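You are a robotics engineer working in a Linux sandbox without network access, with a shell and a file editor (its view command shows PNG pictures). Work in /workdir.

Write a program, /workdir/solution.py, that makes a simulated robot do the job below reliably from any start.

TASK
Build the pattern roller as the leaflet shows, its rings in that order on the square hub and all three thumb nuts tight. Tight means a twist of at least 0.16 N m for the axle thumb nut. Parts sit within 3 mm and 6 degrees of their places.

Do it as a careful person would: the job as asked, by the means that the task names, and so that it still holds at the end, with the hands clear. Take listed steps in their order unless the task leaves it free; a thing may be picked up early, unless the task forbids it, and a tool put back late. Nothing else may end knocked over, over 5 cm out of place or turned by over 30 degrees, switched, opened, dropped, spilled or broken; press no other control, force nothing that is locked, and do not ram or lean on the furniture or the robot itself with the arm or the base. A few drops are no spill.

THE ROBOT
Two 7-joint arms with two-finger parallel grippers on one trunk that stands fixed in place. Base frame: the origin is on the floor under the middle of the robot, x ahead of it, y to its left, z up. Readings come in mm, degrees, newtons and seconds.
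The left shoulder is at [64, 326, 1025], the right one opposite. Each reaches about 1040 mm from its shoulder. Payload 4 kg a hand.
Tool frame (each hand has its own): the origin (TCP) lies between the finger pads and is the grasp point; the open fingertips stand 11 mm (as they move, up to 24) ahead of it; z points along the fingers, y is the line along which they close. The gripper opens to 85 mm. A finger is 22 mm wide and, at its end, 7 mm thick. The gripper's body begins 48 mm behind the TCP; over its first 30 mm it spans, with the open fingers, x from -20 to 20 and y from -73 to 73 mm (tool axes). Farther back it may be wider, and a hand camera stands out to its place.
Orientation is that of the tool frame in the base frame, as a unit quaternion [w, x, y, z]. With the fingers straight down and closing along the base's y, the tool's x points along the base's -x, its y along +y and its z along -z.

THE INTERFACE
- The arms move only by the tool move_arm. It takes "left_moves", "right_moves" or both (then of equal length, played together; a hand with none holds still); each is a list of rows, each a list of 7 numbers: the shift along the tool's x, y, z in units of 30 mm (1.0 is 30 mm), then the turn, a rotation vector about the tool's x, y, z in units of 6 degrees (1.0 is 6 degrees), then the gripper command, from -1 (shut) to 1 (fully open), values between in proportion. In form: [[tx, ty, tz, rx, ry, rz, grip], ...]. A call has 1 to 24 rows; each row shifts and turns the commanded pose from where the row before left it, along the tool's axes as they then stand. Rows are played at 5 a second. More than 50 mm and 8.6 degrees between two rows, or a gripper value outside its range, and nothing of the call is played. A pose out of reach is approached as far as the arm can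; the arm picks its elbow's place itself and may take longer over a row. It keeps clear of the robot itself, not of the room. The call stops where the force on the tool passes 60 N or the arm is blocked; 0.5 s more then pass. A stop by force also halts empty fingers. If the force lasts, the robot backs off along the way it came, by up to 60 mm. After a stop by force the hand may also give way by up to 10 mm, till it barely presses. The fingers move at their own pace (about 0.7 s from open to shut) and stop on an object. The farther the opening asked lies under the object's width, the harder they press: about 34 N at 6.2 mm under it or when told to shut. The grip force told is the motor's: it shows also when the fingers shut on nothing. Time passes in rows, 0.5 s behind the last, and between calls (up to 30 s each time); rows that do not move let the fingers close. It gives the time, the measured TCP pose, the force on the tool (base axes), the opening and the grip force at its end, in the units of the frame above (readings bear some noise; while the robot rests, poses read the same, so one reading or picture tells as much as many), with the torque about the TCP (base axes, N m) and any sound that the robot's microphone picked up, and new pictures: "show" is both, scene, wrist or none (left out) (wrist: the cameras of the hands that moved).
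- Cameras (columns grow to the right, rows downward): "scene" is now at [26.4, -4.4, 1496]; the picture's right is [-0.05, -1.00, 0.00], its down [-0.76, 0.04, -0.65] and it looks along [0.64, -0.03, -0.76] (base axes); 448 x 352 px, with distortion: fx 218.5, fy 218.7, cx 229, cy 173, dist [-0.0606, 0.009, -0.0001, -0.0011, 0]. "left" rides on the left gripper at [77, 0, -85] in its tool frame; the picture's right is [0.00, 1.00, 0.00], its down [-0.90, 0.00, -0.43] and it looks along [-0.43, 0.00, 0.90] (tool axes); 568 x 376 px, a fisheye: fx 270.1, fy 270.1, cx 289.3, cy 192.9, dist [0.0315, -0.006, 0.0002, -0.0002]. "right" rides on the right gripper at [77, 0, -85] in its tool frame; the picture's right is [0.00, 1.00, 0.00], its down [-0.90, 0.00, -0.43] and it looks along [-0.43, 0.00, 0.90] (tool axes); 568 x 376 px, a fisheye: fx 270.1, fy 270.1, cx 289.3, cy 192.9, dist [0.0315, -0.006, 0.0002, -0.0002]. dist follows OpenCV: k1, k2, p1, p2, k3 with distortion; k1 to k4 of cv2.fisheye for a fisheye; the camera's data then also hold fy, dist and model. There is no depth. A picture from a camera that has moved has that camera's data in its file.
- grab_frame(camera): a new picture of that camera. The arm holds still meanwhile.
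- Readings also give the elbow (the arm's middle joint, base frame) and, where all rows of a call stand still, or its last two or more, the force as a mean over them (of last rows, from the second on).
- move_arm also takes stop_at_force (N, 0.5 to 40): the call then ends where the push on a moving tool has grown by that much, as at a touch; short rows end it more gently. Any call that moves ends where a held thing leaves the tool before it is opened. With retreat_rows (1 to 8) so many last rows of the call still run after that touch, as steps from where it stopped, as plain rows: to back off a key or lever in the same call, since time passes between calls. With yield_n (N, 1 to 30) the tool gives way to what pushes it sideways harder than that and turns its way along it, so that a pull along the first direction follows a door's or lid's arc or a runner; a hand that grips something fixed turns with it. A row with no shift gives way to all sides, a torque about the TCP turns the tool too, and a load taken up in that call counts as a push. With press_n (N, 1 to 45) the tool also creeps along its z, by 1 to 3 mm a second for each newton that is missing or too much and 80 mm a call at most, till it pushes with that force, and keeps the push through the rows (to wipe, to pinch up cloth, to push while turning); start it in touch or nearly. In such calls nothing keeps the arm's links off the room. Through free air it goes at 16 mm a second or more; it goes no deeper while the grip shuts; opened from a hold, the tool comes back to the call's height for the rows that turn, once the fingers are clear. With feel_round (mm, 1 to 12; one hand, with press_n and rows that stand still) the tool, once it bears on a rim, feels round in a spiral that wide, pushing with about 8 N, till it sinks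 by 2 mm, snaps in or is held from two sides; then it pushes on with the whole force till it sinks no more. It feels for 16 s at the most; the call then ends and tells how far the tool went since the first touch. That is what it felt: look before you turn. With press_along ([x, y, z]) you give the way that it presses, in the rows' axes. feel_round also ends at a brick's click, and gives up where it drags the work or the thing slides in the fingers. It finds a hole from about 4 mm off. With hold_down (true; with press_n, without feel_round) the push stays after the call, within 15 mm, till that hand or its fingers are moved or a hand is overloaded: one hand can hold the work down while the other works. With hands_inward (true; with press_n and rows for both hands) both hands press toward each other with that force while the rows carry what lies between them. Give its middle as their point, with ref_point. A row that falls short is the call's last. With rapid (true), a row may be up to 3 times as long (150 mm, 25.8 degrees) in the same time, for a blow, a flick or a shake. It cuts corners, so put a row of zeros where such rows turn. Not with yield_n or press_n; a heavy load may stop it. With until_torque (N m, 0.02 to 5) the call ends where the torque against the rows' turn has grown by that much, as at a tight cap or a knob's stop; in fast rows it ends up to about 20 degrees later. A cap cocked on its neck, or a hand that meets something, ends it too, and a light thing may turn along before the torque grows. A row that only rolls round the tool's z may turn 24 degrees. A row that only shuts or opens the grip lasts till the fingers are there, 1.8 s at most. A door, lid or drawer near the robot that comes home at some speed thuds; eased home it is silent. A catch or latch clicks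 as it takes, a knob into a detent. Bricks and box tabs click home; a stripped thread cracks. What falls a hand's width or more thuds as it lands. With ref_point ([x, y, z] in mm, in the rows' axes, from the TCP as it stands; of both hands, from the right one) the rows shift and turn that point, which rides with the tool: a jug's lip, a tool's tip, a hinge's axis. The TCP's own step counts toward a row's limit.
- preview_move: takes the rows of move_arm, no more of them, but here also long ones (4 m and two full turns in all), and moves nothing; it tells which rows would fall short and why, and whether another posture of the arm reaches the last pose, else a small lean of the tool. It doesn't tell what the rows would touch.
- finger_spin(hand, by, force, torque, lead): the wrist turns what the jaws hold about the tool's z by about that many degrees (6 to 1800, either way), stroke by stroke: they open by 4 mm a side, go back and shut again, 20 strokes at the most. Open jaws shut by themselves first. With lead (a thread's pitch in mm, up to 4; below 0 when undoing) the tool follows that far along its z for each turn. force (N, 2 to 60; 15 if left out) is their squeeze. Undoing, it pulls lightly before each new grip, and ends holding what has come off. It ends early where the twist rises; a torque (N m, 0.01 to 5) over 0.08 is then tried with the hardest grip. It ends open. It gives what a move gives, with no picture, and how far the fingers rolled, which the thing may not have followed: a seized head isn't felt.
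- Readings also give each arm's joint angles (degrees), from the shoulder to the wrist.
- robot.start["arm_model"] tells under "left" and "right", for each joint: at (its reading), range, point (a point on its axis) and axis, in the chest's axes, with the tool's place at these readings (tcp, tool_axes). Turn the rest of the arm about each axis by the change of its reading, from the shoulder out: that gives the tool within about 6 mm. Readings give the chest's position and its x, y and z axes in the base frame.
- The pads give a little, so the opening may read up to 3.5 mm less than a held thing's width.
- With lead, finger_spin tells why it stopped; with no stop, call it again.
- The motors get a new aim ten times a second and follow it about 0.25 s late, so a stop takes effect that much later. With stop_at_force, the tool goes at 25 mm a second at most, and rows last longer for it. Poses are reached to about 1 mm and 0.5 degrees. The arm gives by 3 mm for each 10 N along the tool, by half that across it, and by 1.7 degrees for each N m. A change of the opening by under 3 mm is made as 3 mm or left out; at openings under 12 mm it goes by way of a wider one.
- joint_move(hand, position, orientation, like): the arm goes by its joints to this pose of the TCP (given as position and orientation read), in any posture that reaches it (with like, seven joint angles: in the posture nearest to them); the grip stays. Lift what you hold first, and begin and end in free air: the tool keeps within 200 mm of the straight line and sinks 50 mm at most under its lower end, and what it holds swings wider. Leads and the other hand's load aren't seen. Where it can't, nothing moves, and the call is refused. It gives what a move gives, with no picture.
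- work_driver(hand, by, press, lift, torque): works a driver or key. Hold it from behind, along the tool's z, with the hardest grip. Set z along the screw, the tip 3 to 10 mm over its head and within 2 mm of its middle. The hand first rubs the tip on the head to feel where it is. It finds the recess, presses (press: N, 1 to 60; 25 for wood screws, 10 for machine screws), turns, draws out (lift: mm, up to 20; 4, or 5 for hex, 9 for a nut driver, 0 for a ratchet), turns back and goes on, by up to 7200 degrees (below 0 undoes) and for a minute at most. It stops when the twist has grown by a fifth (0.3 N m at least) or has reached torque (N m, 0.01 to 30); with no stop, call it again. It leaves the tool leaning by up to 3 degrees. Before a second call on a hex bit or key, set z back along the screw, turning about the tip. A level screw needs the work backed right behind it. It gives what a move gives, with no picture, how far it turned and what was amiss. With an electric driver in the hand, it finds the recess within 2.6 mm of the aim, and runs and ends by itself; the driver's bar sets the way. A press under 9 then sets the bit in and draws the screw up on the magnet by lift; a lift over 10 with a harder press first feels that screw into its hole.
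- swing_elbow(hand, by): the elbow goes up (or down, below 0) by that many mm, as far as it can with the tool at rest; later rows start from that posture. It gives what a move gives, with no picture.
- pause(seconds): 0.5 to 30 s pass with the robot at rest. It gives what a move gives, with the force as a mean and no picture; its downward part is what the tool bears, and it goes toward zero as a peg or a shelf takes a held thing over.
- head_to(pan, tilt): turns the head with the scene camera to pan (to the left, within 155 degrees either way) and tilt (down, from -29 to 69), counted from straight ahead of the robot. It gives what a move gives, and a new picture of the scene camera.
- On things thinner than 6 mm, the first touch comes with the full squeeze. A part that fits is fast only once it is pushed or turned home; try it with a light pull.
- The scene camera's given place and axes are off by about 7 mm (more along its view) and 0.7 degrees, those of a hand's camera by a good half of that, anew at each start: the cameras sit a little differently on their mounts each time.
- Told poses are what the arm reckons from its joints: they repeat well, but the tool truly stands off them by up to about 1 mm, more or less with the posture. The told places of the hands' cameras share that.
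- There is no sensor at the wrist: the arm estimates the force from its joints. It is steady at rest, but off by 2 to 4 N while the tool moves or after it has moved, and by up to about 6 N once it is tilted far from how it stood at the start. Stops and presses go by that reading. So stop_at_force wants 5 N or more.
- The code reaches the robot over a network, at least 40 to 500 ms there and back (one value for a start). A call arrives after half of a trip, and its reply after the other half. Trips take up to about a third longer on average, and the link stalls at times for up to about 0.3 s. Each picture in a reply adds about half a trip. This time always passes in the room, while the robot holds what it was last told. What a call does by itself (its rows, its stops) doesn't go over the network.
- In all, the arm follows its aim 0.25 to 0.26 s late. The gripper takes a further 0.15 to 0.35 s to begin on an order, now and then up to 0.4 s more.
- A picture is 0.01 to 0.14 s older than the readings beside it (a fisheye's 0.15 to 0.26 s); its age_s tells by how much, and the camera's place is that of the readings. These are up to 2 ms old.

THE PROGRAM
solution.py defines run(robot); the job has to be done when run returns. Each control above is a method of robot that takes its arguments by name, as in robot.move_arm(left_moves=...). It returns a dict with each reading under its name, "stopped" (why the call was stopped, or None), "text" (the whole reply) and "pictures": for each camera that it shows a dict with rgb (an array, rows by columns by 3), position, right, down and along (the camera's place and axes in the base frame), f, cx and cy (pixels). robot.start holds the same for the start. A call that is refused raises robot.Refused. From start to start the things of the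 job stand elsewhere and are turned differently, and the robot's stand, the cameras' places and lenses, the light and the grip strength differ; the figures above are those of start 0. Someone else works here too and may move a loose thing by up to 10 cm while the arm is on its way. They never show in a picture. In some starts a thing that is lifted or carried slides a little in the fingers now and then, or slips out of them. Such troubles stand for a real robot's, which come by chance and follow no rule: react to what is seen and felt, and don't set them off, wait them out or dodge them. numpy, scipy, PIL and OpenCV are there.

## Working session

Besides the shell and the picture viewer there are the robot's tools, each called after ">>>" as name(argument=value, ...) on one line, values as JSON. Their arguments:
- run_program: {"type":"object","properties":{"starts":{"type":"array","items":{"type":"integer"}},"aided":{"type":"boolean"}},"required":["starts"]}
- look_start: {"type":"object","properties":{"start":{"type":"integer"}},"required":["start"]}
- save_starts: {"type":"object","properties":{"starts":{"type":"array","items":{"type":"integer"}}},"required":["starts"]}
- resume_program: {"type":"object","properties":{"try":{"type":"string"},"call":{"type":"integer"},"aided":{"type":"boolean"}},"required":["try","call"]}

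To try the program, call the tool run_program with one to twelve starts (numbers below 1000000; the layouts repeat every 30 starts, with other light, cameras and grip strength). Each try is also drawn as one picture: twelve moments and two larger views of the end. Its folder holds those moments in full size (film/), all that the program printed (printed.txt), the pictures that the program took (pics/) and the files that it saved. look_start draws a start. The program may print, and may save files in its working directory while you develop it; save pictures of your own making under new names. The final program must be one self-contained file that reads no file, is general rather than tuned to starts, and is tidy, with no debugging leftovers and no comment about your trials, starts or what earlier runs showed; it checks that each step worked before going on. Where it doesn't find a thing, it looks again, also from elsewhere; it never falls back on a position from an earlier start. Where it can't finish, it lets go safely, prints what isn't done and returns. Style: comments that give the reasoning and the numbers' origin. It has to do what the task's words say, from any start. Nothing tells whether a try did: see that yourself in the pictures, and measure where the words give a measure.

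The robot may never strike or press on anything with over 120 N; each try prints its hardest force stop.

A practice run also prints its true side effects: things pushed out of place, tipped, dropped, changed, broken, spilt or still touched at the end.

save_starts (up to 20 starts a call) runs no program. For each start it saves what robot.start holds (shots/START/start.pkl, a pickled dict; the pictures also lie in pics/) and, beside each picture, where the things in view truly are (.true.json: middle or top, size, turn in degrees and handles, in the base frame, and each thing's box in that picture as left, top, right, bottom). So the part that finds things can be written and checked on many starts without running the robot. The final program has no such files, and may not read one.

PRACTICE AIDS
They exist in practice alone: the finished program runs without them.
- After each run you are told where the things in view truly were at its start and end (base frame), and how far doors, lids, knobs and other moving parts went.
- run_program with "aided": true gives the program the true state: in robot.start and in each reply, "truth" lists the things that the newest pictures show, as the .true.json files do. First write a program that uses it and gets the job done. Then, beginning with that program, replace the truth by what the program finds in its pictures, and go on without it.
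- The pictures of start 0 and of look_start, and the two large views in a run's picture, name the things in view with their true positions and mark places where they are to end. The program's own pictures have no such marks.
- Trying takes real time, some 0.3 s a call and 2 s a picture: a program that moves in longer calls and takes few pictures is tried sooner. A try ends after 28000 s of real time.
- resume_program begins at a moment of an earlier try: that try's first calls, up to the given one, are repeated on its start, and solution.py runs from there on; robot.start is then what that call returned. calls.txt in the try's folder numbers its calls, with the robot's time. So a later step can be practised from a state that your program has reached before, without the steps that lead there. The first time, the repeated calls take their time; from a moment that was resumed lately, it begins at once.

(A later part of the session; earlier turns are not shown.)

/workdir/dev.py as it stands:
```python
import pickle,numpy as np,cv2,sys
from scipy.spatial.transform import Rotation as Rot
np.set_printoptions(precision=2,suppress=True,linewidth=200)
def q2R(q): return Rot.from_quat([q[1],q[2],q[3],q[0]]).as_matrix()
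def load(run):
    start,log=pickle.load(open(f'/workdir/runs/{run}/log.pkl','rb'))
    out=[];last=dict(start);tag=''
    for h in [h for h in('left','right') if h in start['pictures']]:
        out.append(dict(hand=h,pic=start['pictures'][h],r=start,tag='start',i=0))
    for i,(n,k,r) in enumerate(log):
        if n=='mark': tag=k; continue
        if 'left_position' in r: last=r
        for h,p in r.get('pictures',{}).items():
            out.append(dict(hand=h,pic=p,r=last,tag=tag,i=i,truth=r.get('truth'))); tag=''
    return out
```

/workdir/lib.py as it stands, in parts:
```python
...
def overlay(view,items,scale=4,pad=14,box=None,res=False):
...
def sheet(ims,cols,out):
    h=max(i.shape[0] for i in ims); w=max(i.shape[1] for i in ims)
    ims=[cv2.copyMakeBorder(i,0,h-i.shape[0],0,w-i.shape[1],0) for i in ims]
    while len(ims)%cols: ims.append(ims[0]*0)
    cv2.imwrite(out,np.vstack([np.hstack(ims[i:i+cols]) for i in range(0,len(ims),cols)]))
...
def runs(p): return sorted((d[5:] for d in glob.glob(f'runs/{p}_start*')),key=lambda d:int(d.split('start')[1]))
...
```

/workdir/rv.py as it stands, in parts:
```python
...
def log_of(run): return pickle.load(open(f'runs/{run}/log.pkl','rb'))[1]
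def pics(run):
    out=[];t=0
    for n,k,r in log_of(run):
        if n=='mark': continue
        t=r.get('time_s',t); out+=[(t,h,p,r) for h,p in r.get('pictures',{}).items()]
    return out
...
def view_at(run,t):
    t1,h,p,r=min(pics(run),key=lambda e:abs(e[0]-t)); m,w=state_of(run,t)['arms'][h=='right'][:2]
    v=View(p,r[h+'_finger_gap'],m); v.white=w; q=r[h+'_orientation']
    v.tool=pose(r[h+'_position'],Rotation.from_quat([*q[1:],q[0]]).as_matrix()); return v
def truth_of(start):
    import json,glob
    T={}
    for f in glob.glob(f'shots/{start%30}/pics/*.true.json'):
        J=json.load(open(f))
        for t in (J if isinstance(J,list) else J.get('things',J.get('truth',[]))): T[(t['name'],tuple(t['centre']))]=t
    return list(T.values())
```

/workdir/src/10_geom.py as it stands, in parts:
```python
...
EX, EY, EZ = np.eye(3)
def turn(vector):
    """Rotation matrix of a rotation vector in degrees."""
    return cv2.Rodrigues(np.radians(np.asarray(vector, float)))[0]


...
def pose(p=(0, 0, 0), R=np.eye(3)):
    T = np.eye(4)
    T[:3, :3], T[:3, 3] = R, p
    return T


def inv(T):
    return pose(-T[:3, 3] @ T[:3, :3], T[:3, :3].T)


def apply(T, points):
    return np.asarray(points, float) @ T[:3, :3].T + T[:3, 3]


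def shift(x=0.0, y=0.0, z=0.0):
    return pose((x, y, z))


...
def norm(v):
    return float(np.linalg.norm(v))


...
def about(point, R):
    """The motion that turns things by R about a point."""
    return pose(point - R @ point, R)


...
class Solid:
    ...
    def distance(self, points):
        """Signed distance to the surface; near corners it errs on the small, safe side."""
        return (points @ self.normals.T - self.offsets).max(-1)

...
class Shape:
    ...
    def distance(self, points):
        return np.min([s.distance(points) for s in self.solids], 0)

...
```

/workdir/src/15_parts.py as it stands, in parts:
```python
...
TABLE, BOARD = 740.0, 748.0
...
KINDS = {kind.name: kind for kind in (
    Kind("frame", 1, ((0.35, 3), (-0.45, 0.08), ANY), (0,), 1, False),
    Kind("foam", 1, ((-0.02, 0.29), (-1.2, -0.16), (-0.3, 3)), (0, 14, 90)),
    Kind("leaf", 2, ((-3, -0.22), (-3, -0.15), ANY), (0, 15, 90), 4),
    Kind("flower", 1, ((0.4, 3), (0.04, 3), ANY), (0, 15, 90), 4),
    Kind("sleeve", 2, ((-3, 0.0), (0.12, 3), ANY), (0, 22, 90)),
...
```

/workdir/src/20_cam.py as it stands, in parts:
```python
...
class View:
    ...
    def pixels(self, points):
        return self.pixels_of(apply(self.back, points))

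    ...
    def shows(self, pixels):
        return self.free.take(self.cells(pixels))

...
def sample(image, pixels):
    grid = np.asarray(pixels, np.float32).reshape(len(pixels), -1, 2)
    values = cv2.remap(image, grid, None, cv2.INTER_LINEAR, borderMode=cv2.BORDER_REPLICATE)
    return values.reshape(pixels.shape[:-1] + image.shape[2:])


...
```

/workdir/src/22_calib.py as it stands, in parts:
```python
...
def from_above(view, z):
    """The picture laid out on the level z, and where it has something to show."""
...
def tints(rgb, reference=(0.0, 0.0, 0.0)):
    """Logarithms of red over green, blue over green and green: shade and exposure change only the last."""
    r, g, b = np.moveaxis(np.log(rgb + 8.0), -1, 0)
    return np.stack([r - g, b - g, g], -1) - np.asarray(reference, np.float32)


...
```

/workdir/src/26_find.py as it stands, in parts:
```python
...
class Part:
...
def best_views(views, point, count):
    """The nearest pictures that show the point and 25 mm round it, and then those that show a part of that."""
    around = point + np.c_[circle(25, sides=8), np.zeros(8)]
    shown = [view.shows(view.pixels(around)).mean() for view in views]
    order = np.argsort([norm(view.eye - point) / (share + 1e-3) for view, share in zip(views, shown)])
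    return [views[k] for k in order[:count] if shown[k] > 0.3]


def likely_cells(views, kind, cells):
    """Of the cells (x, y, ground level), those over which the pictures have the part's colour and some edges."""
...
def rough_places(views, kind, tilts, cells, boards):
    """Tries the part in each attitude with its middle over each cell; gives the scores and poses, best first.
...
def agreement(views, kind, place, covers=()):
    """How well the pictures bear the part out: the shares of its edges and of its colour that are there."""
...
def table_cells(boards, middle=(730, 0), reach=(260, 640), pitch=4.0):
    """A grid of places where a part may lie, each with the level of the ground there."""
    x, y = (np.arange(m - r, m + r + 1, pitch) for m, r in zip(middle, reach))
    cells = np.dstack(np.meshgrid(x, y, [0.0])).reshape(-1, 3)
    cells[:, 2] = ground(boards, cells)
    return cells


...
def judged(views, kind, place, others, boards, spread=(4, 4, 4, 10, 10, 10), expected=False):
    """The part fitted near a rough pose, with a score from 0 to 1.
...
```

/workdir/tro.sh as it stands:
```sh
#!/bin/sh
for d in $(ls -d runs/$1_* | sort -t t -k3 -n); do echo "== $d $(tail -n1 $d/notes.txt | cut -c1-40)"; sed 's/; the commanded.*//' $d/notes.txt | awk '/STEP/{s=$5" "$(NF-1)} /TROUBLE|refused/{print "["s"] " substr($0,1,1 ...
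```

View /workdir/runs/026_start35/film.png

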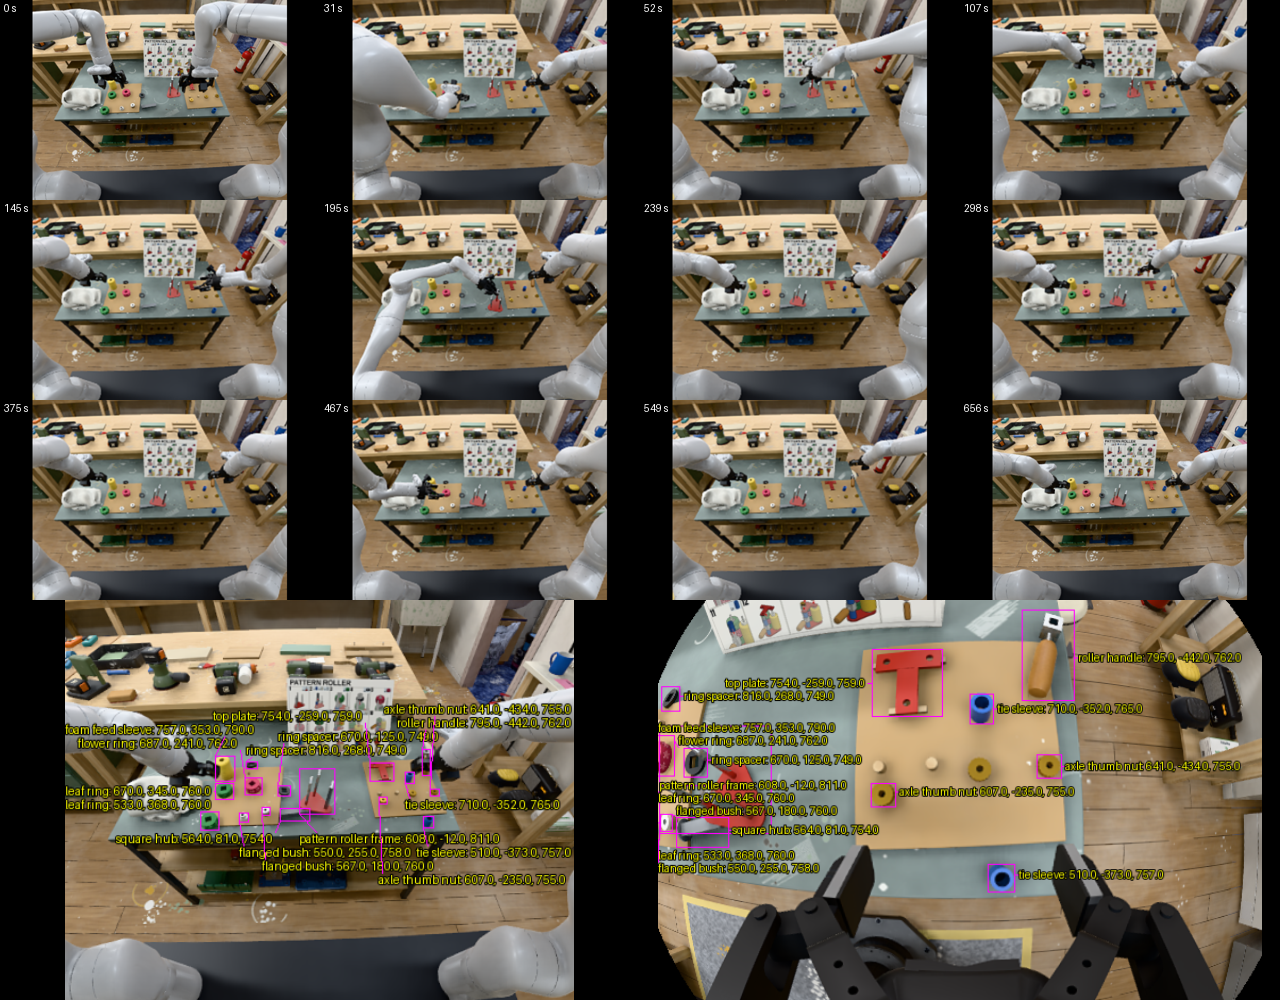

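```bash
cd /workdir && cat e7.py e8.py mp.py zoom.py rv.py
```

```text
# replay take_stock on a logged survey: e7.py RUNsS:t (t=0: first look)
from rv import *
import time, functools, rv
from multiprocessing import Pool
np.set_printoptions(precision=0,suppress=True,linewidth=200)
rv.log_of=functools.lru_cache(1)(rv.log_of)
class H(Handler):
    def __init__(s): s.bench=Bench()
    def note(s,*w): s.last=w
def one(a):
    r,t=a.split(':'); r=r.replace('s','_start'); t=float(t); P=[p[0] for p in pics(r)]
    ts=P[:14] if t==0 else [x for x in P if x<=t][-14:]
    V=[view_at(r,x) for x in ts]; S=state_of(r,t if t else 0)
    if t==0: S=[k[3] for n,k,_ in rv.log_of(r) if n=='mark' and k[0]=='state'][0]
    j=H(); b=j.bench; b.boards=S['boards']; b.leaflet=S['leaflet']
    if t:
        b.frame=Part(KINDS['frame'],S['frame']); b.fitted=[Part(KINDS[n],p) for n,p in S['fitted']]
        if b.fitted: b.add(b.fitted.pop())
    t0=time.time(); j.take_stock(V); out=[f'{a} {time.time()-t0:.0f}s n={len(b.loose)} '+' '.join(j.last[1:])]
    T=truth_of(int(r.split('start')[1])) if t==0 else []
    for p in b.loose:
        tr=[np.array(x['centre']) for x in T if NAME.get(x['name'][:4])==p.kind.name]; e=min(tr,key=lambda c:norm(c-p.middle))-p.middle if tr else 0*p.middle
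        if p.kind.name=='nut' and (t or p.score<.62 or 2.5<norm(e)<20) or p.kind.name not in('nut','handle','plate') and norm(e)>3.5: out.append(f'   {p.kind.name} {p.middle} tilt {angle_between(p.pose[:3,2],EZ):.0f} s{p.score:.2f} err {e}')
    return '\n'.join(out)
if __name__=='__main__':
    A=sum([[x.replace('_start','s')+':0' for x in runs(a)] if ':' not in a else [a] for a in sys.argv[1:]],[])
    with Pool(2) as p:
        for o in p.imap(one,A): print(o,flush=True)
# show a part in the best views of a survey: e8.py RUNsS:t:kind:x,y[,z,tilt] ...
from rv import *
np.set_printoptions(precision=2,suppress=True,linewidth=200)
ims=[]
for a in sys.argv[1:]:
    r,t,k,xy=a.split(':'); r=r.replace('s','_start'); t=float(t); P=[p[0] for p in pics(r)]; kind=KINDS[k]
    ts=P[:14] if t==0 else [x for x in P if x<=t][-14:]
    V=[view_at(r,x) for x in ts]; S=state_of(r,t); xy=np.array(xy.split(','),float)
    pl=min([q for n,q in S['loose'] if n==k],key=lambda q:norm(q[:2,3]-xy[:2])) if len(xy)==2 else about(xy[:3],turn(xy[3]*EX))@shift(*(xy[:3]-kind.shape.middle))
    p=judged(V,kind,pl,[],S['boards']); print(a,p.score,p.middle,angle_between(p.pose[:3,2],EZ))
    for v in (best_views(V,p.middle,4)*2)[:4]:
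        print('  ',np.array(agreement([v],kind,p.pose)),np.median(tints(sample(v.smooth,v.pixels(apply(p.pose,kind.shape.core))),v.white),0),int(norm(v.eye-p.middle)))
        ims.append(overlay(v,[(kind.shape,v.back@p.pose,())],250))
sheet(ims,4,'v/s.png')
# mp.py RUN:t RUN:t ... -> pictures nearest to these times
from rv import *
ims=[]
for a in sys.argv[1:]:
    r,t=a.split(':'); r=r.replace('s','_start'); P=pics(r)
    for tt in t.split(','):
        t1,h,p,_=min(P,key=lambda e:abs(e[0]-float(tt)))
        ims.append(cv2.putText(np.ascontiguousarray(p['rgb'][20:,84:484,::-1]),f'{r[4:]} {t1:.0f} {h}',(4,16),0,.55,(0,0,255),2))
sheet(ims,min(3,len(ims)),'v/s.png')
# zoom.py RUNsS:t,t ... [box=x0,y0,x1,y1] -> enlarged crops
from rv import *
box=(210,190,370,340); ims=[]; sc=2.5
for a in sys.argv[1:]:
    if a.startswith('box='): box=tuple(map(int,a[4:].split(','))); sc=400/(box[2]-box[0]); continue
    r,t=a.split(':'); r=r.replace('s','_start'); P=pics(r)
    for tt in t.split(','):
        t1,h,p,_=min(P,key=lambda e:abs(e[0]-float(tt)))
        im=cv2.resize(np.ascontiguousarray(p['rgb'][box[1]:box[3],box[0]:box[2],::-1]),None,fx=sc,fy=sc,interpolation=cv2.INTER_CUBIC)
        ims.append(cv2.putText(im,f'{r[4:]} {t1:.0f} {h}',(4,16),0,.55,(0,0,255),2))
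sheet(ims,min(4,len(ims)),'v/s.png')
from lib import *
def log_of(run): return pickle.load(open(f'runs/{run}/log.pkl','rb'))[1]
def pics(run):
    out=[];t=0
    for n,k,r in log_of(run):
        if n=='mark': continue
        t=r.get('time_s',t); out+=[(t,h,p,r) for h,p in r.get('pictures',{}).items()]
    return out
def calls(run,t0,t1):
    for n,k,r in log_of(run):
        if n!='mark' and t0<=r.get('time_s',-1)<=t1:
            h=k.get('hand') or ('left' if 'left_moves' in k else 'right')
            print(r['time_s'],n,h,len(k.get(h+'_moves',[])),np.array(r[h+'_position']),'gap',r[h+'_finger_gap'],r[h+'_grip_force'],'F',np.array(r[h+'_ft_force']),'J',np.round(r[h+'_joint angles']).astype(int),' | '.join(l for l in r['text'].split('\n') if not l.startswith(('time_s','left','right','chest','head')))[:200])
if __name__=='__main__':
    run,t0,t1=sys.argv[1],float(sys.argv[2]),float(sys.argv[3])
    if 'q' not in sys.argv: calls(run,t0,t1)
    ims=[cv2.putText(np.ascontiguousarray(p['rgb'][40:,84:484,::-1]),f'{t:.0f} {h}',(4,16),0,.55,(0,0,255),2) for t,h,p,r in pics(run) if t0<=t<=t1]
    if ims: sheet(ims,min(3,len(ims)),'v/s.png')
def state_of(run,t=1e9):
    S=[k for n,k,r in log_of(run) if n=='mark' and k[0]=='state']
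    return ([k for k in S if k[2]<=t] or S[:1])[-1][3]
def view_at(run,t):
    t1,h,p,r=min(pics(run),key=lambda e:abs(e[0]-t)); m,w=state_of(run,t)['arms'][h=='right'][:2]
    v=View(p,r[h+'_finger_gap'],m); v.white=w; q=r[h+'_orientation']
    v.tool=pose(r[h+'_position'],Rotation.from_quat([*q[1:],q[0]]).as_matrix()); return v
def truth_of(start):
    import json,glob
    T={}
    for f in glob.glob(f'shots/{start%30}/pics/*.true.json'):
        J=json.load(open(f))
        for t in (J if isinstance(J,list) else J.get('things',J.get('truth',[]))): T[(t['name'],tuple(t['centre']))]=t
    return list(T.values())
```

```bash
cd /workdir && cat lib.py | head -60; python3 - <<'EOF'
import json,glob
from rv import *
for s in range(30):
    for t in truth_of(s):
        if 'hub' in t['name'] and t['centre'][2]<795: print(s,{k:t[k] for k in t if k!='box'})
EOF
```

```text
import glob,pickle,sys
for _f in [f[13:-3] for f in sorted(glob.glob('/workdir/src/[0-9]*.py'))]: exec(compile(open(f'/workdir/src/{_f}.py').read(),_f,'exec'))
from dev import load,q2R
def overlay(view,items,scale=4,pad=14,box=None,res=False):
    pts=[edge_points(view,s,r,c) for s,r,c in items]
    allp=np.vstack([p[1] for p in pts]+[np.zeros((0,2))])
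    if box is None:
        if len(allp)==0: allp=np.array([[284,188.]])
        x0,y0=np.maximum(allp.min(0)-pad,0).astype(int); x1,y1=(allp.max(0)+pad).astype(int)
    else: x0,y0,x1,y1=box
    im=view.rgb[y0:y1,x0:x1,::-1].astype(np.uint8)
    if scale>20: scale=scale/max(im.shape[:2])
    im=cv2.resize(im,None,fx=scale,fy=scale,interpolation=cv2.INTER_CUBIC)
    for p in allp: cv2.circle(im,tuple(np.round(((p-[x0,y0]+.5)*scale-.5)*16).astype(int)),int(12),(255,255,0),-1,cv2.LINE_AA,4)
    return im
def sheet(ims,cols,out):
    h=max(i.shape[0] for i in ims); w=max(i.shape[1] for i in ims)
    ims=[cv2.copyMakeBorder(i,0,h-i.shape[0],0,w-i.shape[1],0) for i in ims]
    while len(ims)%cols: ims.append(ims[0]*0)
    cv2.imwrite(out,np.vstack([np.hstack(ims[i:i+cols]) for i in range(0,len(ims),cols)]))
NAME={'patt':'frame','squa':'hub','leaf':'leaf','ring':'spacer','flow':'flower','flan':'bush','foam':'foam','tie ':'sleeve','roll':'handle','top ':'plate','axle':'nut'}
def survey_of(run):
    E=[e for e in load(run) if e['tag']!='start']; out={}
    for h in('left','right'): out[h]=[View(e['pic'],e['r'][h+'_finger_gap'],np.eye(4)) for e in E if e['hand']==h][:7]
    T={}
    for e in E[:14]:
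        for t in e.get('truth') or []: T[(t['name'],tuple(t['centre']))]=dict(t,kind=NAME.get(t['name'][:4]))
    return out,list(T.values())
def runs(p): return sorted((d[5:] for d in glob.glob(f'runs/{p}_start*')),key=lambda d:int(d.split('start')[1]))
def calibrated(run):
    V,T=survey_of(run); X,P=pickle.load(open(f'runs/{run}/cal.pkl','rb'))
    for h in V:
        for v,(p,w) in zip(V[h],P[h]): v.remount(inv(v.told)@p); v.white=w
    return V['left']+V['right'],T
def mosaic(views,z=748):
    A=[from_above(v,z) for v in views]; W=[]
    x,y=np.meshgrid(MAP_CORNER[0]+np.arange(MAP_SIZE[0]),MAP_CORNER[1]+np.arange(MAP_SIZE[1]),indexing='ij')
    for v,(rgb,ok) in zip(views,A): W.append(ok/(1e3+(x-v.eye[0])**2+(y-v.eye[1])**2))
    k=np.argmax(W,0); return np.take_along_axis(np.array([a[0] for a in A]),k[None,...,None],0)[0][...,::-1].astype(np.uint8).copy()
5 {'name': 'square hub', 'centre': [567.0, 70.0, 755.0], 'size': [38.0, 38.0, 100.0], 'yaw': -170.0, 'tilt': 93, 'foot_top_z': [728.0, 783.0]}
19 {'name': 'square hub', 'centre': [933.0, 192.0, 754.0], 'size': [38.0, 38.0, 100.0], 'yaw': -9.0, 'tilt': 96, 'foot_top_z': [731.0, 778.0]}
25 {'name': 'square hub', 'centre': [816.0, 299.0, 790.0], 'size': [38.0, 38.0, 100.0], 'yaw': 138.0, 'tilt': 0, 'foot_top_z': [740.0, 840.0]}
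```

```bash
cd /workdir && cat > e12.py <<'EOF'
from rv import *
np.set_printoptions(precision=2,suppress=True,linewidth=200)
r='026_start35'; P=[p[0] for p in pics(r)]; V=[view_at(r,x) for x in P[:14]]
S=[k[3] for n,k,_ in log_of(r) if n=='mark' and k[0]=='state'][0]
kind=KINDS['hub']; B=S['boards']; cells=table_cells(B); c=likely_cells(V,kind,cells)
print(len(c), np.sort(np.linalg.norm(c[:,:2]-[567,70],axis=1))[:5])
others=[Part(KINDS[n],p) for n,p in S['loose']]+[Part(KINDS['frame'],S['frame'])]
for part in others: c=c[part.kind.shape.distance(apply(inv(part.pose), c + 4 * EZ)) > 6]
R=rough_places(V,kind,[95],c,B)
for k,(s,p) in enumerate(R[:25]):
    m=apply(p,kind.shape.middle); print(k,round(s,3),m,p[:3,2], (lambda q:(round(q.score,2),q.middle,q.pose[:3,2]))(judged(V,kind,p,others,B)) if norm(m[:2]-[567,70])<40 else '')
ims=[]
best=max((judged(V,kind,about(np.array([567,70,755.]),turn(y*EZ)@turn(93*EX))@shift(*(np.array([567,70,755.])-kind.shape.middle)),others,B) for y in range(0,360,10)),key=by_score)
print(best.score,best.middle,best.pose[:3,:3])
for v in best_views(V,best.middle,4):
    print('  ',np.array(agreement([v],kind,best.pose)),np.median(tints(sample(v.smooth,v.pixels(apply(best.pose,kind.shape.core))),v.white),0),int(norm(v.eye-best.middle)))
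    ims.append(overlay(v,[(kind.shape,v.back@best.pose,())],400))
sheet(ims,4,'v/s.png')
EOF
rm -f v/s.png; python3 e12.py
```

```text
26695 [2.24 2.24 3.61 3.61 5.39]
0 0.386 [562.   632.   754.92] [ 0.   -1.   -0.09] 
1 0.386 [654.   440.   754.92] [-0.99 -0.13 -0.09] 
2 0.384 [562.   620.   754.92] [ 0.    1.   -0.09] 
3 0.382 [562.   624.   754.92] [ 0.    1.   -0.09] 
4 0.378 [654.   428.   754.92] [-0.99  0.13 -0.09] 
5 0.378 [562.   620.   754.92] [ 0.13  0.99 -0.09] 
6 0.376 [654.   436.   754.92] [ 0.96  0.26 -0.09] 
7 0.375 [654.   440.   754.92] [-0.96 -0.26 -0.09] 
8 0.372 [654.   436.   754.92] [ 0.99  0.13 -0.09] 
9 0.371 [658.   420.   754.92] [ 0.99  0.13 -0.09] 
10 0.37 [562.   632.   754.92] [ 0.13  0.99 -0.09] 
11 0.369 [654.   428.   754.92] [-1.    0.   -0.09] 
12 0.368 [654.   432.   754.92] [ 1.   -0.   -0.09] 
13 0.365 [562.   620.   754.92] [ 0.   -1.   -0.09] 
14 0.365 [562.   632.   754.92] [-0.13 -0.99 -0.09] 
15 0.363 [654.   428.   754.92] [ 0.99 -0.13 -0.09] 
16 0.361 [654.   428.   754.92] [ 1.   -0.   -0.09] 
17 0.36 [654.   432.   754.92] [-1.    0.   -0.09] 
18 0.359 [658.   420.   754.92] [ 0.96  0.26 -0.09] 
19 0.358 [658.   420.   754.92] [-0.99 -0.13 -0.09] 
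20 0.354 [658.   428.   754.92] [ 0.92  0.38 -0.09] 
21 0.353 [658.   432.   754.92] [ 0.92  0.38 -0.09] 
22 0.346 [654.   432.   754.92] [-0.99  0.13 -0.09] 
23 0.346 [658.   420.   754.92] [-0.96 -0.26 -0.09] 
24 0.342 [654.   424.   754.92] [ 0.96 -0.26 -0.09] 
0.6796511182885239 [567.24  69.34 754.8 ] [[ 0.9  -0.39  0.2 ]
 [ 0.16 -0.13 -0.98]
 [ 0.41  0.91 -0.05]]
   [0.63 0.99] [0.06 0.05 0.06] 276
   [0.64 0.99] [ 0.06  0.04 -0.05] 329
   [0.72 0.99] [ 0.06  0.04 -0.11] 337
   [0.81 0.99] [0.07 0.04 0.08] 293
```

View /workdir/v/s.png

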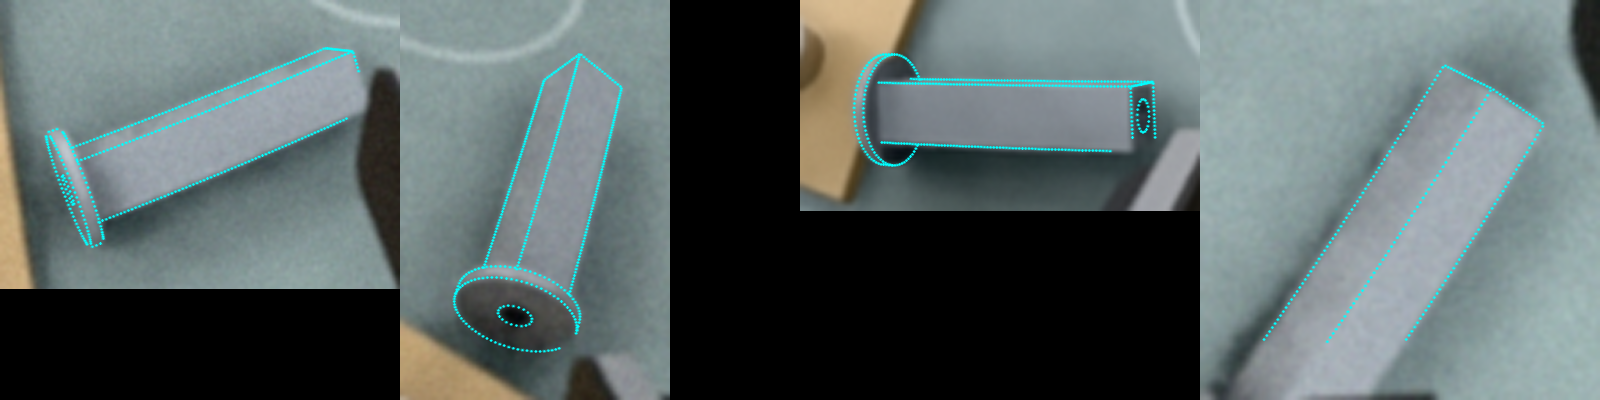

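```bash
cd /workdir && cat > e13.py <<'EOF'
from rv import *
import functools, rv
rv.log_of=functools.lru_cache(1)(rv.log_of)
np.set_printoptions(precision=2,suppress=True,linewidth=200)
for r in runs('026')+runs('025')+runs('021'):
    P=[p[0] for p in pics(r)]; V=[view_at(r,x) for x in P[:14]]
    S=[k[3] for n,k,_ in rv.log_of(r) if n=='mark' and k[0]=='state'][0]
    kind=KINDS['hub']; pl=[p for n,p in S['loose'] if n=='hub']
    if not pl: continue
    T=[]
    for v in best_views(V,apply(pl[0],kind.shape.middle),4):
        px=v.pixels(apply(pl[0],kind.shape.core)); T.append(tints(sample(v.smooth,px),v.white)[v.shows(px)])
    T=np.vstack(T)
    tb=[]
    for v in V[:7]:
        rgb,ok=from_above(v,TABLE); t=tints(cv2.GaussianBlur(rgb,(0,0),.7),v.white)[ok]; tb.append(t[np.all(np.abs(t)<[.1,.1,.3],1)][::50])
    tb=np.vstack(tb)
    print(r,'hub r',np.percentile(T[:,0],[10,50,90]),'b',np.percentile(T[:,1],[10,50,90]),'l',np.percentile(T[:,2],[10,50,90]),'| r+b',np.percentile(T[:,0]+T[:,1],[20,50]),'table r+b',np.percentile(tb[:,0]+tb[:,1],[50,80,90]))
EOF
python3 e13.py
```

```text
026_start31 hub r [0.07 0.12 0.14] b [-0.08 -0.05  0.04] l [-0.43 -0.3   0.06] | r+b [0.05 0.07] table r+b [0.   0.02 0.04]
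026_start32 hub r [0.07 0.09 0.11] b [-0.04  0.    0.04] l [-0.47 -0.23  0.01] | r+b [0.06 0.1 ] table r+b [0.   0.04 0.08]
026_start33 hub r [0.06 0.09 0.15] b [-0.07 -0.02  0.03] l [-0.43 -0.22 -0.02] | r+b [0.06 0.08] table r+b [0.   0.02 0.04]
026_start34 hub r [0.07 0.12 0.19] b [-0.1  -0.03  0.05] l [-0.47 -0.29  0.04] | r+b [0.08 0.09] table r+b [0.   0.02 0.04]
026_start36 hub r [0.07 0.1  0.15] b [-0.08  0.04  0.06] l [-0.44 -0.03  0.12] | r+b [0.08 0.13] table r+b [0.   0.03 0.05]
026_start38 hub r [0.08 0.11 0.14] b [-0.06 -0.03  0.03] l [-0.38 -0.25 -0.06] | r+b [0.08 0.09] table r+b [0.   0.01 0.03]
026_start44 hub r [0.08 0.14 0.17] b [-0.11 -0.06  0.04] l [-0.46 -0.19  0.06] | r+b [0.07 0.09] table r+b [0.   0.02 0.02]
026_start54 hub r [0.08 0.12 0.15] b [-0.1  -0.05  0.04] l [-0.46 -0.33 -0.02] | r+b [0.06 0.07] table r+b [0.   0.02 0.05]
026_start55 hub r [0.04 0.05 0.09] b [-0.03  0.05  0.06] l [-0.38 -0.21 -0.08] | r+b [0.07 0.09] table r+b [0.   0.04 0.08]
026_start56 hub r [0.07 0.12 0.16] b [-0.06 -0.03  0.04] l [-0.38 -0.22  0.01] | r+b [0.08 0.1 ] table r+b [0.   0.02 0.03]
026_start57 hub r [0.09 0.13 0.16] b [-0.07 -0.01  0.04] l [-0.35 -0.16  0.02] | r+b [0.07 0.13] table r+b [0.   0.02 0.04]
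025_start1 hub r [0.07 0.12 0.19] b [-0.08 -0.05  0.04] l [-0.65 -0.34  0.14] | r+b [0.06 0.1 ] table r+b [0.   0.05 0.07]
025_start4 hub r [0.07 0.13 0.2 ] b [-0.14 -0.06  0.05] l [-0.56 -0.36  0.05] | r+b [0.06 0.08] table r+b [0.   0.03 0.05]
025_start6 hub r [0.07 0.11 0.15] b [-0.09 -0.02  0.03] l [-0.53 -0.33 -0.06] | r+b [0.06 0.09] table r+b [0.   0.02 0.03]
025_start7 hub r [0.07 0.1  0.14] b [-0.08 -0.02  0.04] l [-0.38 -0.21 -0.02] | r+b [0.07 0.08] table r+b [0.   0.06 0.09]
025_start10 hub r [0.08 0.12 0.16] b [-0.06 -0.03  0.04] l [-0.42 -0.17 -0.09] | r+b [0.08 0.09] table r+b [0.   0.01 0.03]
025_start12 hub r [0.07 0.13 0.17] b [-0.13 -0.05  0.04] l [-0.51 -0.28  0.09] | r+b [0.03 0.08] table r+b [0.   0.01 0.03]
025_start13 hub r [0.07 0.12 0.2 ] b [-0.45 -0.04  0.04] l [-0.63 -0.24  0.11] | r+b [0.01 0.08] table r+b [0.   0.01 0.03]
025_start16 hub r [0.06 0.11 0.13] b [-0.03  0.01  0.04] l [-0.36 -0.24 -0.04] | r+b [0.09 0.11] table r+b [0.   0.03 0.07]
025_start20 hub r [0.06 0.09 0.13] b [-0.06 -0.01  0.04] l [-0.37 -0.23  0.14] | r+b [0.07 0.09] table r+b [0.   0.02 0.03]
025_start24 hub r [0.08 0.12 0.14] b [-0.07 -0.04  0.04] l [-0.39 -0.28  0.09] | r+b [0.06 0.07] table r+b [0.   0.05 0.07]
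025_start25 hub r [0.06 0.07 0.08] b [-0.01  0.01  0.04] l [-0.38 -0.16 -0.02] | r+b [0.07 0.08] table r+b [0.   0.02 0.05]
025_start27 hub r [0.08 0.13 0.16] b [-0.08 -0.03  0.02] l [-0.34 -0.2   0.01] | r+b [0.08 0.09] table r+b [0.   0.03 0.08]
021_start0 hub r [0.08 0.13 0.16] b [-0.08 -0.02  0.03] l [-0.33 -0.14  0.1 ] | r+b [0.08 0.11] table r+b [0.   0.03 0.06]
021_start2 hub r [0.08 0.1  0.13] b [-0.06 -0.01  0.03] l [-0.59 -0.2   0.04] | r+b [0.06 0.09] table r+b [0.   0.02 0.05]
021_start3 hub r [0.06 0.1  0.13] b [-0.07 -0.03  0.04] l [-0.45 -0.25 -0.09] | r+b [0.05 0.07] table r+b [0.   0.02 0.05]
021_start5 hub r [0.05 0.06 0.07] b [0.03 0.04 0.05] l [-0.2   0.01  0.09] | r+b [0.09 0.1 ] table r+b [0.   0.04 0.08]
021_start8 hub r [0.08 0.12 0.15] b [-0.06 -0.02  0.03] l [-0.37 -0.18  0.06] | r+b [0.08 0.09] table r+b [0.   0.01 0.03]
021_start9 hub r [0.07 0.12 0.18] b [-0.11 -0.04  0.04] l [-0.49 -0.28 -0.1 ] | r+b [0.06 0.09] table r+b [0.   0.02 0.03]
021_start13 hub r [0.07 0.12 0.2 ] b [-0.45 -0.04  0.04] l [-0.63 -0.23  0.1 ] | r+b [0.01 0.08] table r+b [0.   0.01 0.03]
021_start14 hub r [0.08 0.14 0.17] b [-0.1  -0.05  0.05] l [-0.55 -0.22  0.02] | r+b [0.08 0.09] table r+b [0.   0.02 0.04]
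021_start19 hub r [0.04 0.06 0.08] b [0.   0.05 0.05] l [-0.47  0.1   0.21] | r+b [0.08 0.11] table r+b [0.   0.02 0.06]
021_start25 hub r [0.06 0.07 0.08] b [-0.01  0.01  0.04] l [-0.38 -0.17 -0.03] | r+b [0.07 0.08] table r+b [0.   0.02 0.04]
021_start26 hub r [0.08 0.14 0.17] b [-0.08 -0.04  0.04] l [-0.44 -0.26  0.06] | r+b [0.08 0.1 ] table r+b [0.   0.03 0.05]
021_start29 hub r [0.08 0.11 0.14] b [-0.06 -0.02  0.04] l [-0.37 -0.2  -0.01] | r+b [0.07 0.09] table r+b [0.   0.01 0.03]
```

```bash
cd /workdir && f() { sed 's/; the commanded.*//' runs/026_start$1/notes.txt | awk -v a=$2 -v b=$3 '$1>=a && $1<=b' | cut -c1-170; }; echo 54; f 54 480 505; f 54 610 690; f 54 880 1380; echo 44; f 44 570 680
```

```text
54
480   lower h20.9/13 off[0.  1.6] F[ 0.1 -1.6 -0.4] stopped in row 6
480   hand s0.73 [ 0.9  0.1 -0.1] [ 0.1 -0.4  0.1]
486   lower h22.2/13 off[-0.9  1.6] F[0.2 0.  1.4] stopped in row 4
486   hand s0.66 [ 0.8 -0.3  1.4] [ 0.2 -1.6  0.2]
492   lower h15.0/13 off[-1.3  0.8] F[ 2.4 -0.4  3.5] 
492   hand s0.57 [1.1 0.2 2.8] [0.  0.9 0.1]
501   frame s0.43 [-0.8 -0.1  0.5] 64.3
501   confirm 0.14 0.86 dz -9.1 yaw 0.0
501 TROUBLE the foam isn't seen at its seat
611   frame s0.73 [-0.4  0.  -0.3] 57.1
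611   confirm 0.92 0.87 dz 1.2 yaw 0.0
611 STEP fit the handle on the tie post at 40 mm
611  plan handle right cost 0.1 at [ 694. -422.  763.] tilt 0 pick az-10/l35 put az57/l35
628   look handle s0.71 moved 0.9 0.1
631   look handle s0.02 moved 0.7 0.0
631 TROUBLE the handle is no longer where it was
683 stock 0.66 sle70 pla79 nut75 nut72 nut69 han68
683  plan handle right cost 0.1 at [ 738. -379.  763.] tilt 0 pick az-4/l35 put az57/l35
883   grip True gap 28.0 36.2N F[-1.7 -1.5 -0.2] 
889   hand s0.53 [0.3 0.7 1.3] [0.1 0.6 0. ]
889   frame s0.71 [ 0.8 -0.4 -0.6] 57.5
893   probe h130.0 F[-1.9 -1.6  0. ]
900   lower h118.5/118.5 off[0. 0.] F[-1.4  0.2  0.3] 
904   frame s0.73 [-0.6  0.1  0.6] 57.5
904   confirm 0.76 0.99 dz 2.5 yaw 0.0
904 STEP fit the nut on the tie post at 118.5 mm
904  plan nut right cost 0.8 at [ 520. -324.  750.] tilt 29 pick az-21/l11s-14 put az5/l-15
910   look nut s0.90 moved 0.6 1.2
913   look nut s0.83 moved 0.7 1.6
918   grip True gap 27.6 35.7N F[-1.6 -1.9 -0.7] 
923   hand s0.63 [-0.8  1.1  0.7] [ 0.2 -1.1  0. ]
926   down [0.6 0.4 0.7] F[-2.2 -0.4  2.7] 
929  plan nut right cost 0.1 at [ 581. -165.  747.] tilt 0 pick az43/l24 put az42/l24
933   look nut s0.98 moved 2.1 0.0
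936   look nut s0.82 moved 0.3 0.0
940   grip True gap 26.7 35.7N F[-1.2 -0.3  0.9] 
946   hand s0.27 [0.4 0.2 0.6] [0.  0.5 0. ]
946 TROUBLE the nut isn't seen in the fingers
955   down [ 0.7  0.5 -0. ] F[-1.5 -0.4  1.5] 
1015 stock 0.60 nut85
1015  plan nut right cost 0.0 at [ 580. -165.  747.] tilt 0 pick az32/l24 put az30/l24
1029   look nut s0.96 moved 0.8 0.0
1032   look nut s0.81 moved 0.4 0.0
1037   grip True gap 28.0 36.0N F[-1.8 -0.9 -0.8] 
1042   hand s0.24 [0.3 0.2 0.1] [0.  0.9 0. ]
1042 TROUBLE the nut isn't seen in the fingers
1051   down [-0.1 -0.2 -0.1] F[-1.1 -1.  -0.4] 
1112 stock 0.62 nut85
1112  plan nut right cost 0.1 at [ 581. -167.  747.] tilt 0 pick az44/l24 put az28/l24
1127   look nut s0.98 moved 0.9 0.4
1130   look nut s0.83 moved 0.6 0.0
1134   grip True gap 26.7 35.9N F[-1.6 -0.9 -0.6] 
1140   hand s0.25 [-1.   0.2  0.2] [0.  0.4 0. ]
1140 TROUBLE the nut isn't seen in the fingers
1149   down [0.  0.3 0.2] F[-0.3 -0.9 -0.2] 
1208 stock 0.60 nut88
1208  plan nut right cost 0.2 at [ 582. -169.  747.] tilt 0 pick az61/l24 put az29/l24
1223   look nut s0.98 moved 0.5 0.4
1226   look nut s0.85 moved 0.8 0.0
1231   grip True gap 28.0 35.7N F[-1.5 -1.9  0.6] 
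1236   hand s0.25 [-0.7  0.2  0.8] [0.  0.5 0. ]
1236 TROUBLE the nut isn't seen in the fingers
1245   down [ 0.1  0.6 -0.2] F[-0.8  1.3  0.8] 
1306 stock 0.57 nut85
1306  plan nut right cost 0.2 at [ 583. -169.  747.] tilt 0 pick az57/l24 put az41/l24
1321   look nut s0.98 moved 0.7 0.4
1324   look nut s0.85 moved 0.7 0.0
1329   grip True gap 28.0 36.2N F[ 0.1 -1.6 -2. ] 
1334   hand s0.45 [-0.3  0.6  0.6] [0.1 0.4 0. ]
1334   frame s0.70 [-0.8 -0.7  0.6] 57.3
1338   probe h129.1 F[-1.  -0.5 -0.5]
1343   lower h126.9/118.5 off[0. 0.] F[-1.6 -0.4  0. ] stopped in row 8
1346   lower h127.0/118.5 off[0.9 0. ] F[-1.5 -0.7 -1. ] stopped in row 7
1350   lower h126.3/118.5 off[0.5 0.8] F[-1.4 -1.  -0.5] stopped in row 6
1356   lower h118.7/118.5 off[-0.4  0.8] F[-1.4  0.1 -0.6] 
1360   frame s0.72 [ 0.3 -0.7  0.9] 57.4
1360   confirm 0.76 0.99 dz 1.4 yaw -0.0
1360 STEP tighten the three nuts
1360 STEP set the handle square
44
574   hand s0.66 [-1.6  0.1  0.1] [ 0.   0.2 -0. ]
574   frame s0.78 [1.6 0.4 0.1] 60.6
577   probe h128.6 F[ 0.6  0.8 -0.5]
582   lower h118.7/118.5 off[0. 0.] F[ 3.1 -0.3 -1.8] 
586   frame s0.74 [-0.3  0.6 -0.1] 60.9
586   confirm 0.84 0.99 dz 1.8 yaw 0.0
586 STEP fit the nut on the tie post at 118.5 mm
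586 TROUBLE there is no room to grip the nut
628 stock 0.56 nut72
628  plan nut right cost 1.4 at [ 541. -322.  752.] tilt 49 pick az25/l18s11 put az44/l-30
648   look nut s0.91 moved 0.8 5.9
650   look nut s0.85 moved 1.6 0.3
654   grip True gap 27.5 35.9N F[3.  2.1 0.6] 
659   hand s0.76 [-2.8 -0.2  1.4] [-0.1 -0.5  0. ]
661   down [-0.3  0.1  0.4] F[-1.5 -1.5  2.3] 
663  plan nut right cost 0.0 at [ 550. -180.  755.] tilt 0 pick az14/l24 put az44/l24
667   look nut s0.98 moved 2.1 0.0
669   look nut s0.78 moved 0.3 0.0
672   grip True gap 27.5 35.6N F[2.3 0.9 0.8] 
677   hand s0.59 [-0.3 -0.1 -0.1] [-0.  -0.1 -0. ]
677   frame s0.78 [ 0.6  1.  -1.2] 61.0
```

```bash
cd /workdir && rm -f v/s.png; python3 mp.py 026s54:889,946,1042,1140,1334,501; cat e6.py; sed 's/; the commanded.*//' runs/026_start54/notes.txt | awk '$1>=420 && $1<=480' | cut -c1-170;  sed 's/; the commanded.*//' runs/026_start54/notes.txt | awk '$1>=501 && $1<=600' | cut -c1-170
```

```text
# replay in-hand fits of nuts at the sight pose; compare with the heights where they stopped
from rv import *
import re
np.set_printoptions(precision=1,suppress=True,linewidth=200)
class A: pass
class H(Handler):
    def __init__(s): pass
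    def note(s,*w): s.last=w[0]
def tool_at(run,t,h):
    r=min([r for n,k,r in log_of(run) if n=='move_arm'],key=lambda r:abs(r['time_s']-t)); q=r[h+'_orientation']
    return pose(r[h+'_position'],Rotation.from_quat([*q[1:],q[0]]).as_matrix())
import functools, rv
rv.log_of=log_of=functools.lru_cache(1)(rv.log_of)
ims=[]
for run in sum([runs(p) for p in sys.argv[1:]],[]):
    L=open(f'runs/{run}/notes.txt').read().split('\n'); post=None
    for i,l in enumerate(L):
        if 'STEP' in l: post=[p for p,n in zip(POSTS,('tie post','ring axle','foam axle')) if 'nut on the '+n in l]
        if post and ' hand s' in l and 'frame s' in L[i+1] and 'lower' in L[i+2]:
            t=float(l.split()[0]); v=view_at(run,t); S=state_of(run,t); h=min(pics(run),key=lambda e:abs(e[0]-t))[1]
            a=A(); a.pose=v.tool; a.load=Part(KINDS['nut'],np.eye(4)); a.check_load=lambda:None; a.gap=27.4
            a.in_hand=inv(v.tool)@S['frame']@shift(*post[0],139); j=H()
            try: j.measure_in_hand(a,v)
            except Trouble: print(run,t,'not seen'); continue
            b=Bench(); b.fitted=[Part(KINDS[n],p) for n,p in S['fitted']]; b.add(b.fitted.pop())
            F=fit_pose([v],b.built.shape,S['frame'],(4,4,.7,0,0,4),[(SHAPES['nut'],a.pose@a.in_hand)],(9,6,4,3,2,2))
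            low=[m for m in L[i+2:i+30] if 'lower' in m or 'confirm' in m or 'TROUBLE' in m]; low=low[:[k for k,m in enumerate(low) if 'lower' not in m][0]] if any('lower' not in m for m in low) else low
            out=[]
            for m in (low[:1]+low[-1:] if len(low)>1 else low):
                P=inv(F)@tool_at(run,float(m.split()[0]),h)@a.in_hand; out.append(f"{F[:3,:3]@(P[:3,3]-[*post[0],0])} t{angle_between(P[:3,2],EZ):.0f}")
            print(run[4:],int(t),h[0],l[l.index('s0'):][:32],'->',j.last[7:41],len(low),*out)
            ims.append(overlay(v,[(SHAPES['nut'],v.back@a.pose@a.in_hand,())],200))
sheet(ims[:40],8,'v/s.png')
422   look foam s0.89 moved 1.1 0.6
424   look foam s0.81 moved 2.9 1.0
430   grip True gap 48.0 7.8N F[ 0.2  1.3 -0.4] 
433   hand s0.62 [ -8.3   1.2 -10. ] [-0.1  1.3  0.1]
440   hand s0.72 [ 0.  -0.2 -0.4] [0.  0.2 0. ]
440   frame s0.78 [-0.1  0.7  0.1] 60.1
453   lower h9.7/13 off[0. 0.] F[ 0.8 -0.5  0.4] 
453   hand s0.64 [-4.4 -0.4 13.5] [ 0. -2.  0.]
458   lower h19.3/13 off[0.9 0. ] F[-1.3  0.9 -0.5] stopped in row 9
458   hand s0.62 [-0.3  0.3  2.5] [0.1 2.9 0.1]
463   lower h22.8/13 off[0.5 0.8] F[-0.4  0.8  0.3] stopped in row 8
463   hand s0.60 [2.5 0.  4.2] [0.  0.  0.1]
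470   lower h17.7/13 off[-0.4  0.8] F[-1.6  0.5 -0.4] 
470   hand s0.65 [ 0.7 -0.1  0.9] [-0.  -0.5  0. ]
476   lower h18.6/13 off[0.5 0.8] F[ 0.  -2.2  2.2] 
476   hand s0.72 [ 1.2 -0.2  0.2] [ 0.2 -0.5  0.1]
480   lower h20.9/13 off[0.  1.6] F[ 0.1 -1.6 -0.4] stopped in row 6
480   hand s0.73 [ 0.9  0.1 -0.1] [ 0.1 -0.4  0.1]
501   frame s0.43 [-0.8 -0.1  0.5] 64.3
501   confirm 0.14 0.86 dz -9.1 yaw 0.0
501 TROUBLE the foam isn't seen at its seat
551 stock 0.61 sle84 pla81 han70 nut85 nut81 nut70 bus73 foa87
551 STEP fit the bush on the foam axle at 84 mm
551  plan bush left cost 2.7 at [567. 179. 759.] tilt 180 pick az-21/l24 put az12/l24
586   look bush s0.84 moved 1.6 0.0
589   look bush s0.85 moved 2.3 0.0
593   grip True gap 26.0 36.3N F[ 0.1 -0.8 -1.3] 
598   hand s0.75 [0.2 0.8 0.2] [-0.2  1.  -0. ]
598   frame s0.74 [1.  0.7 1.1] 57.2
```

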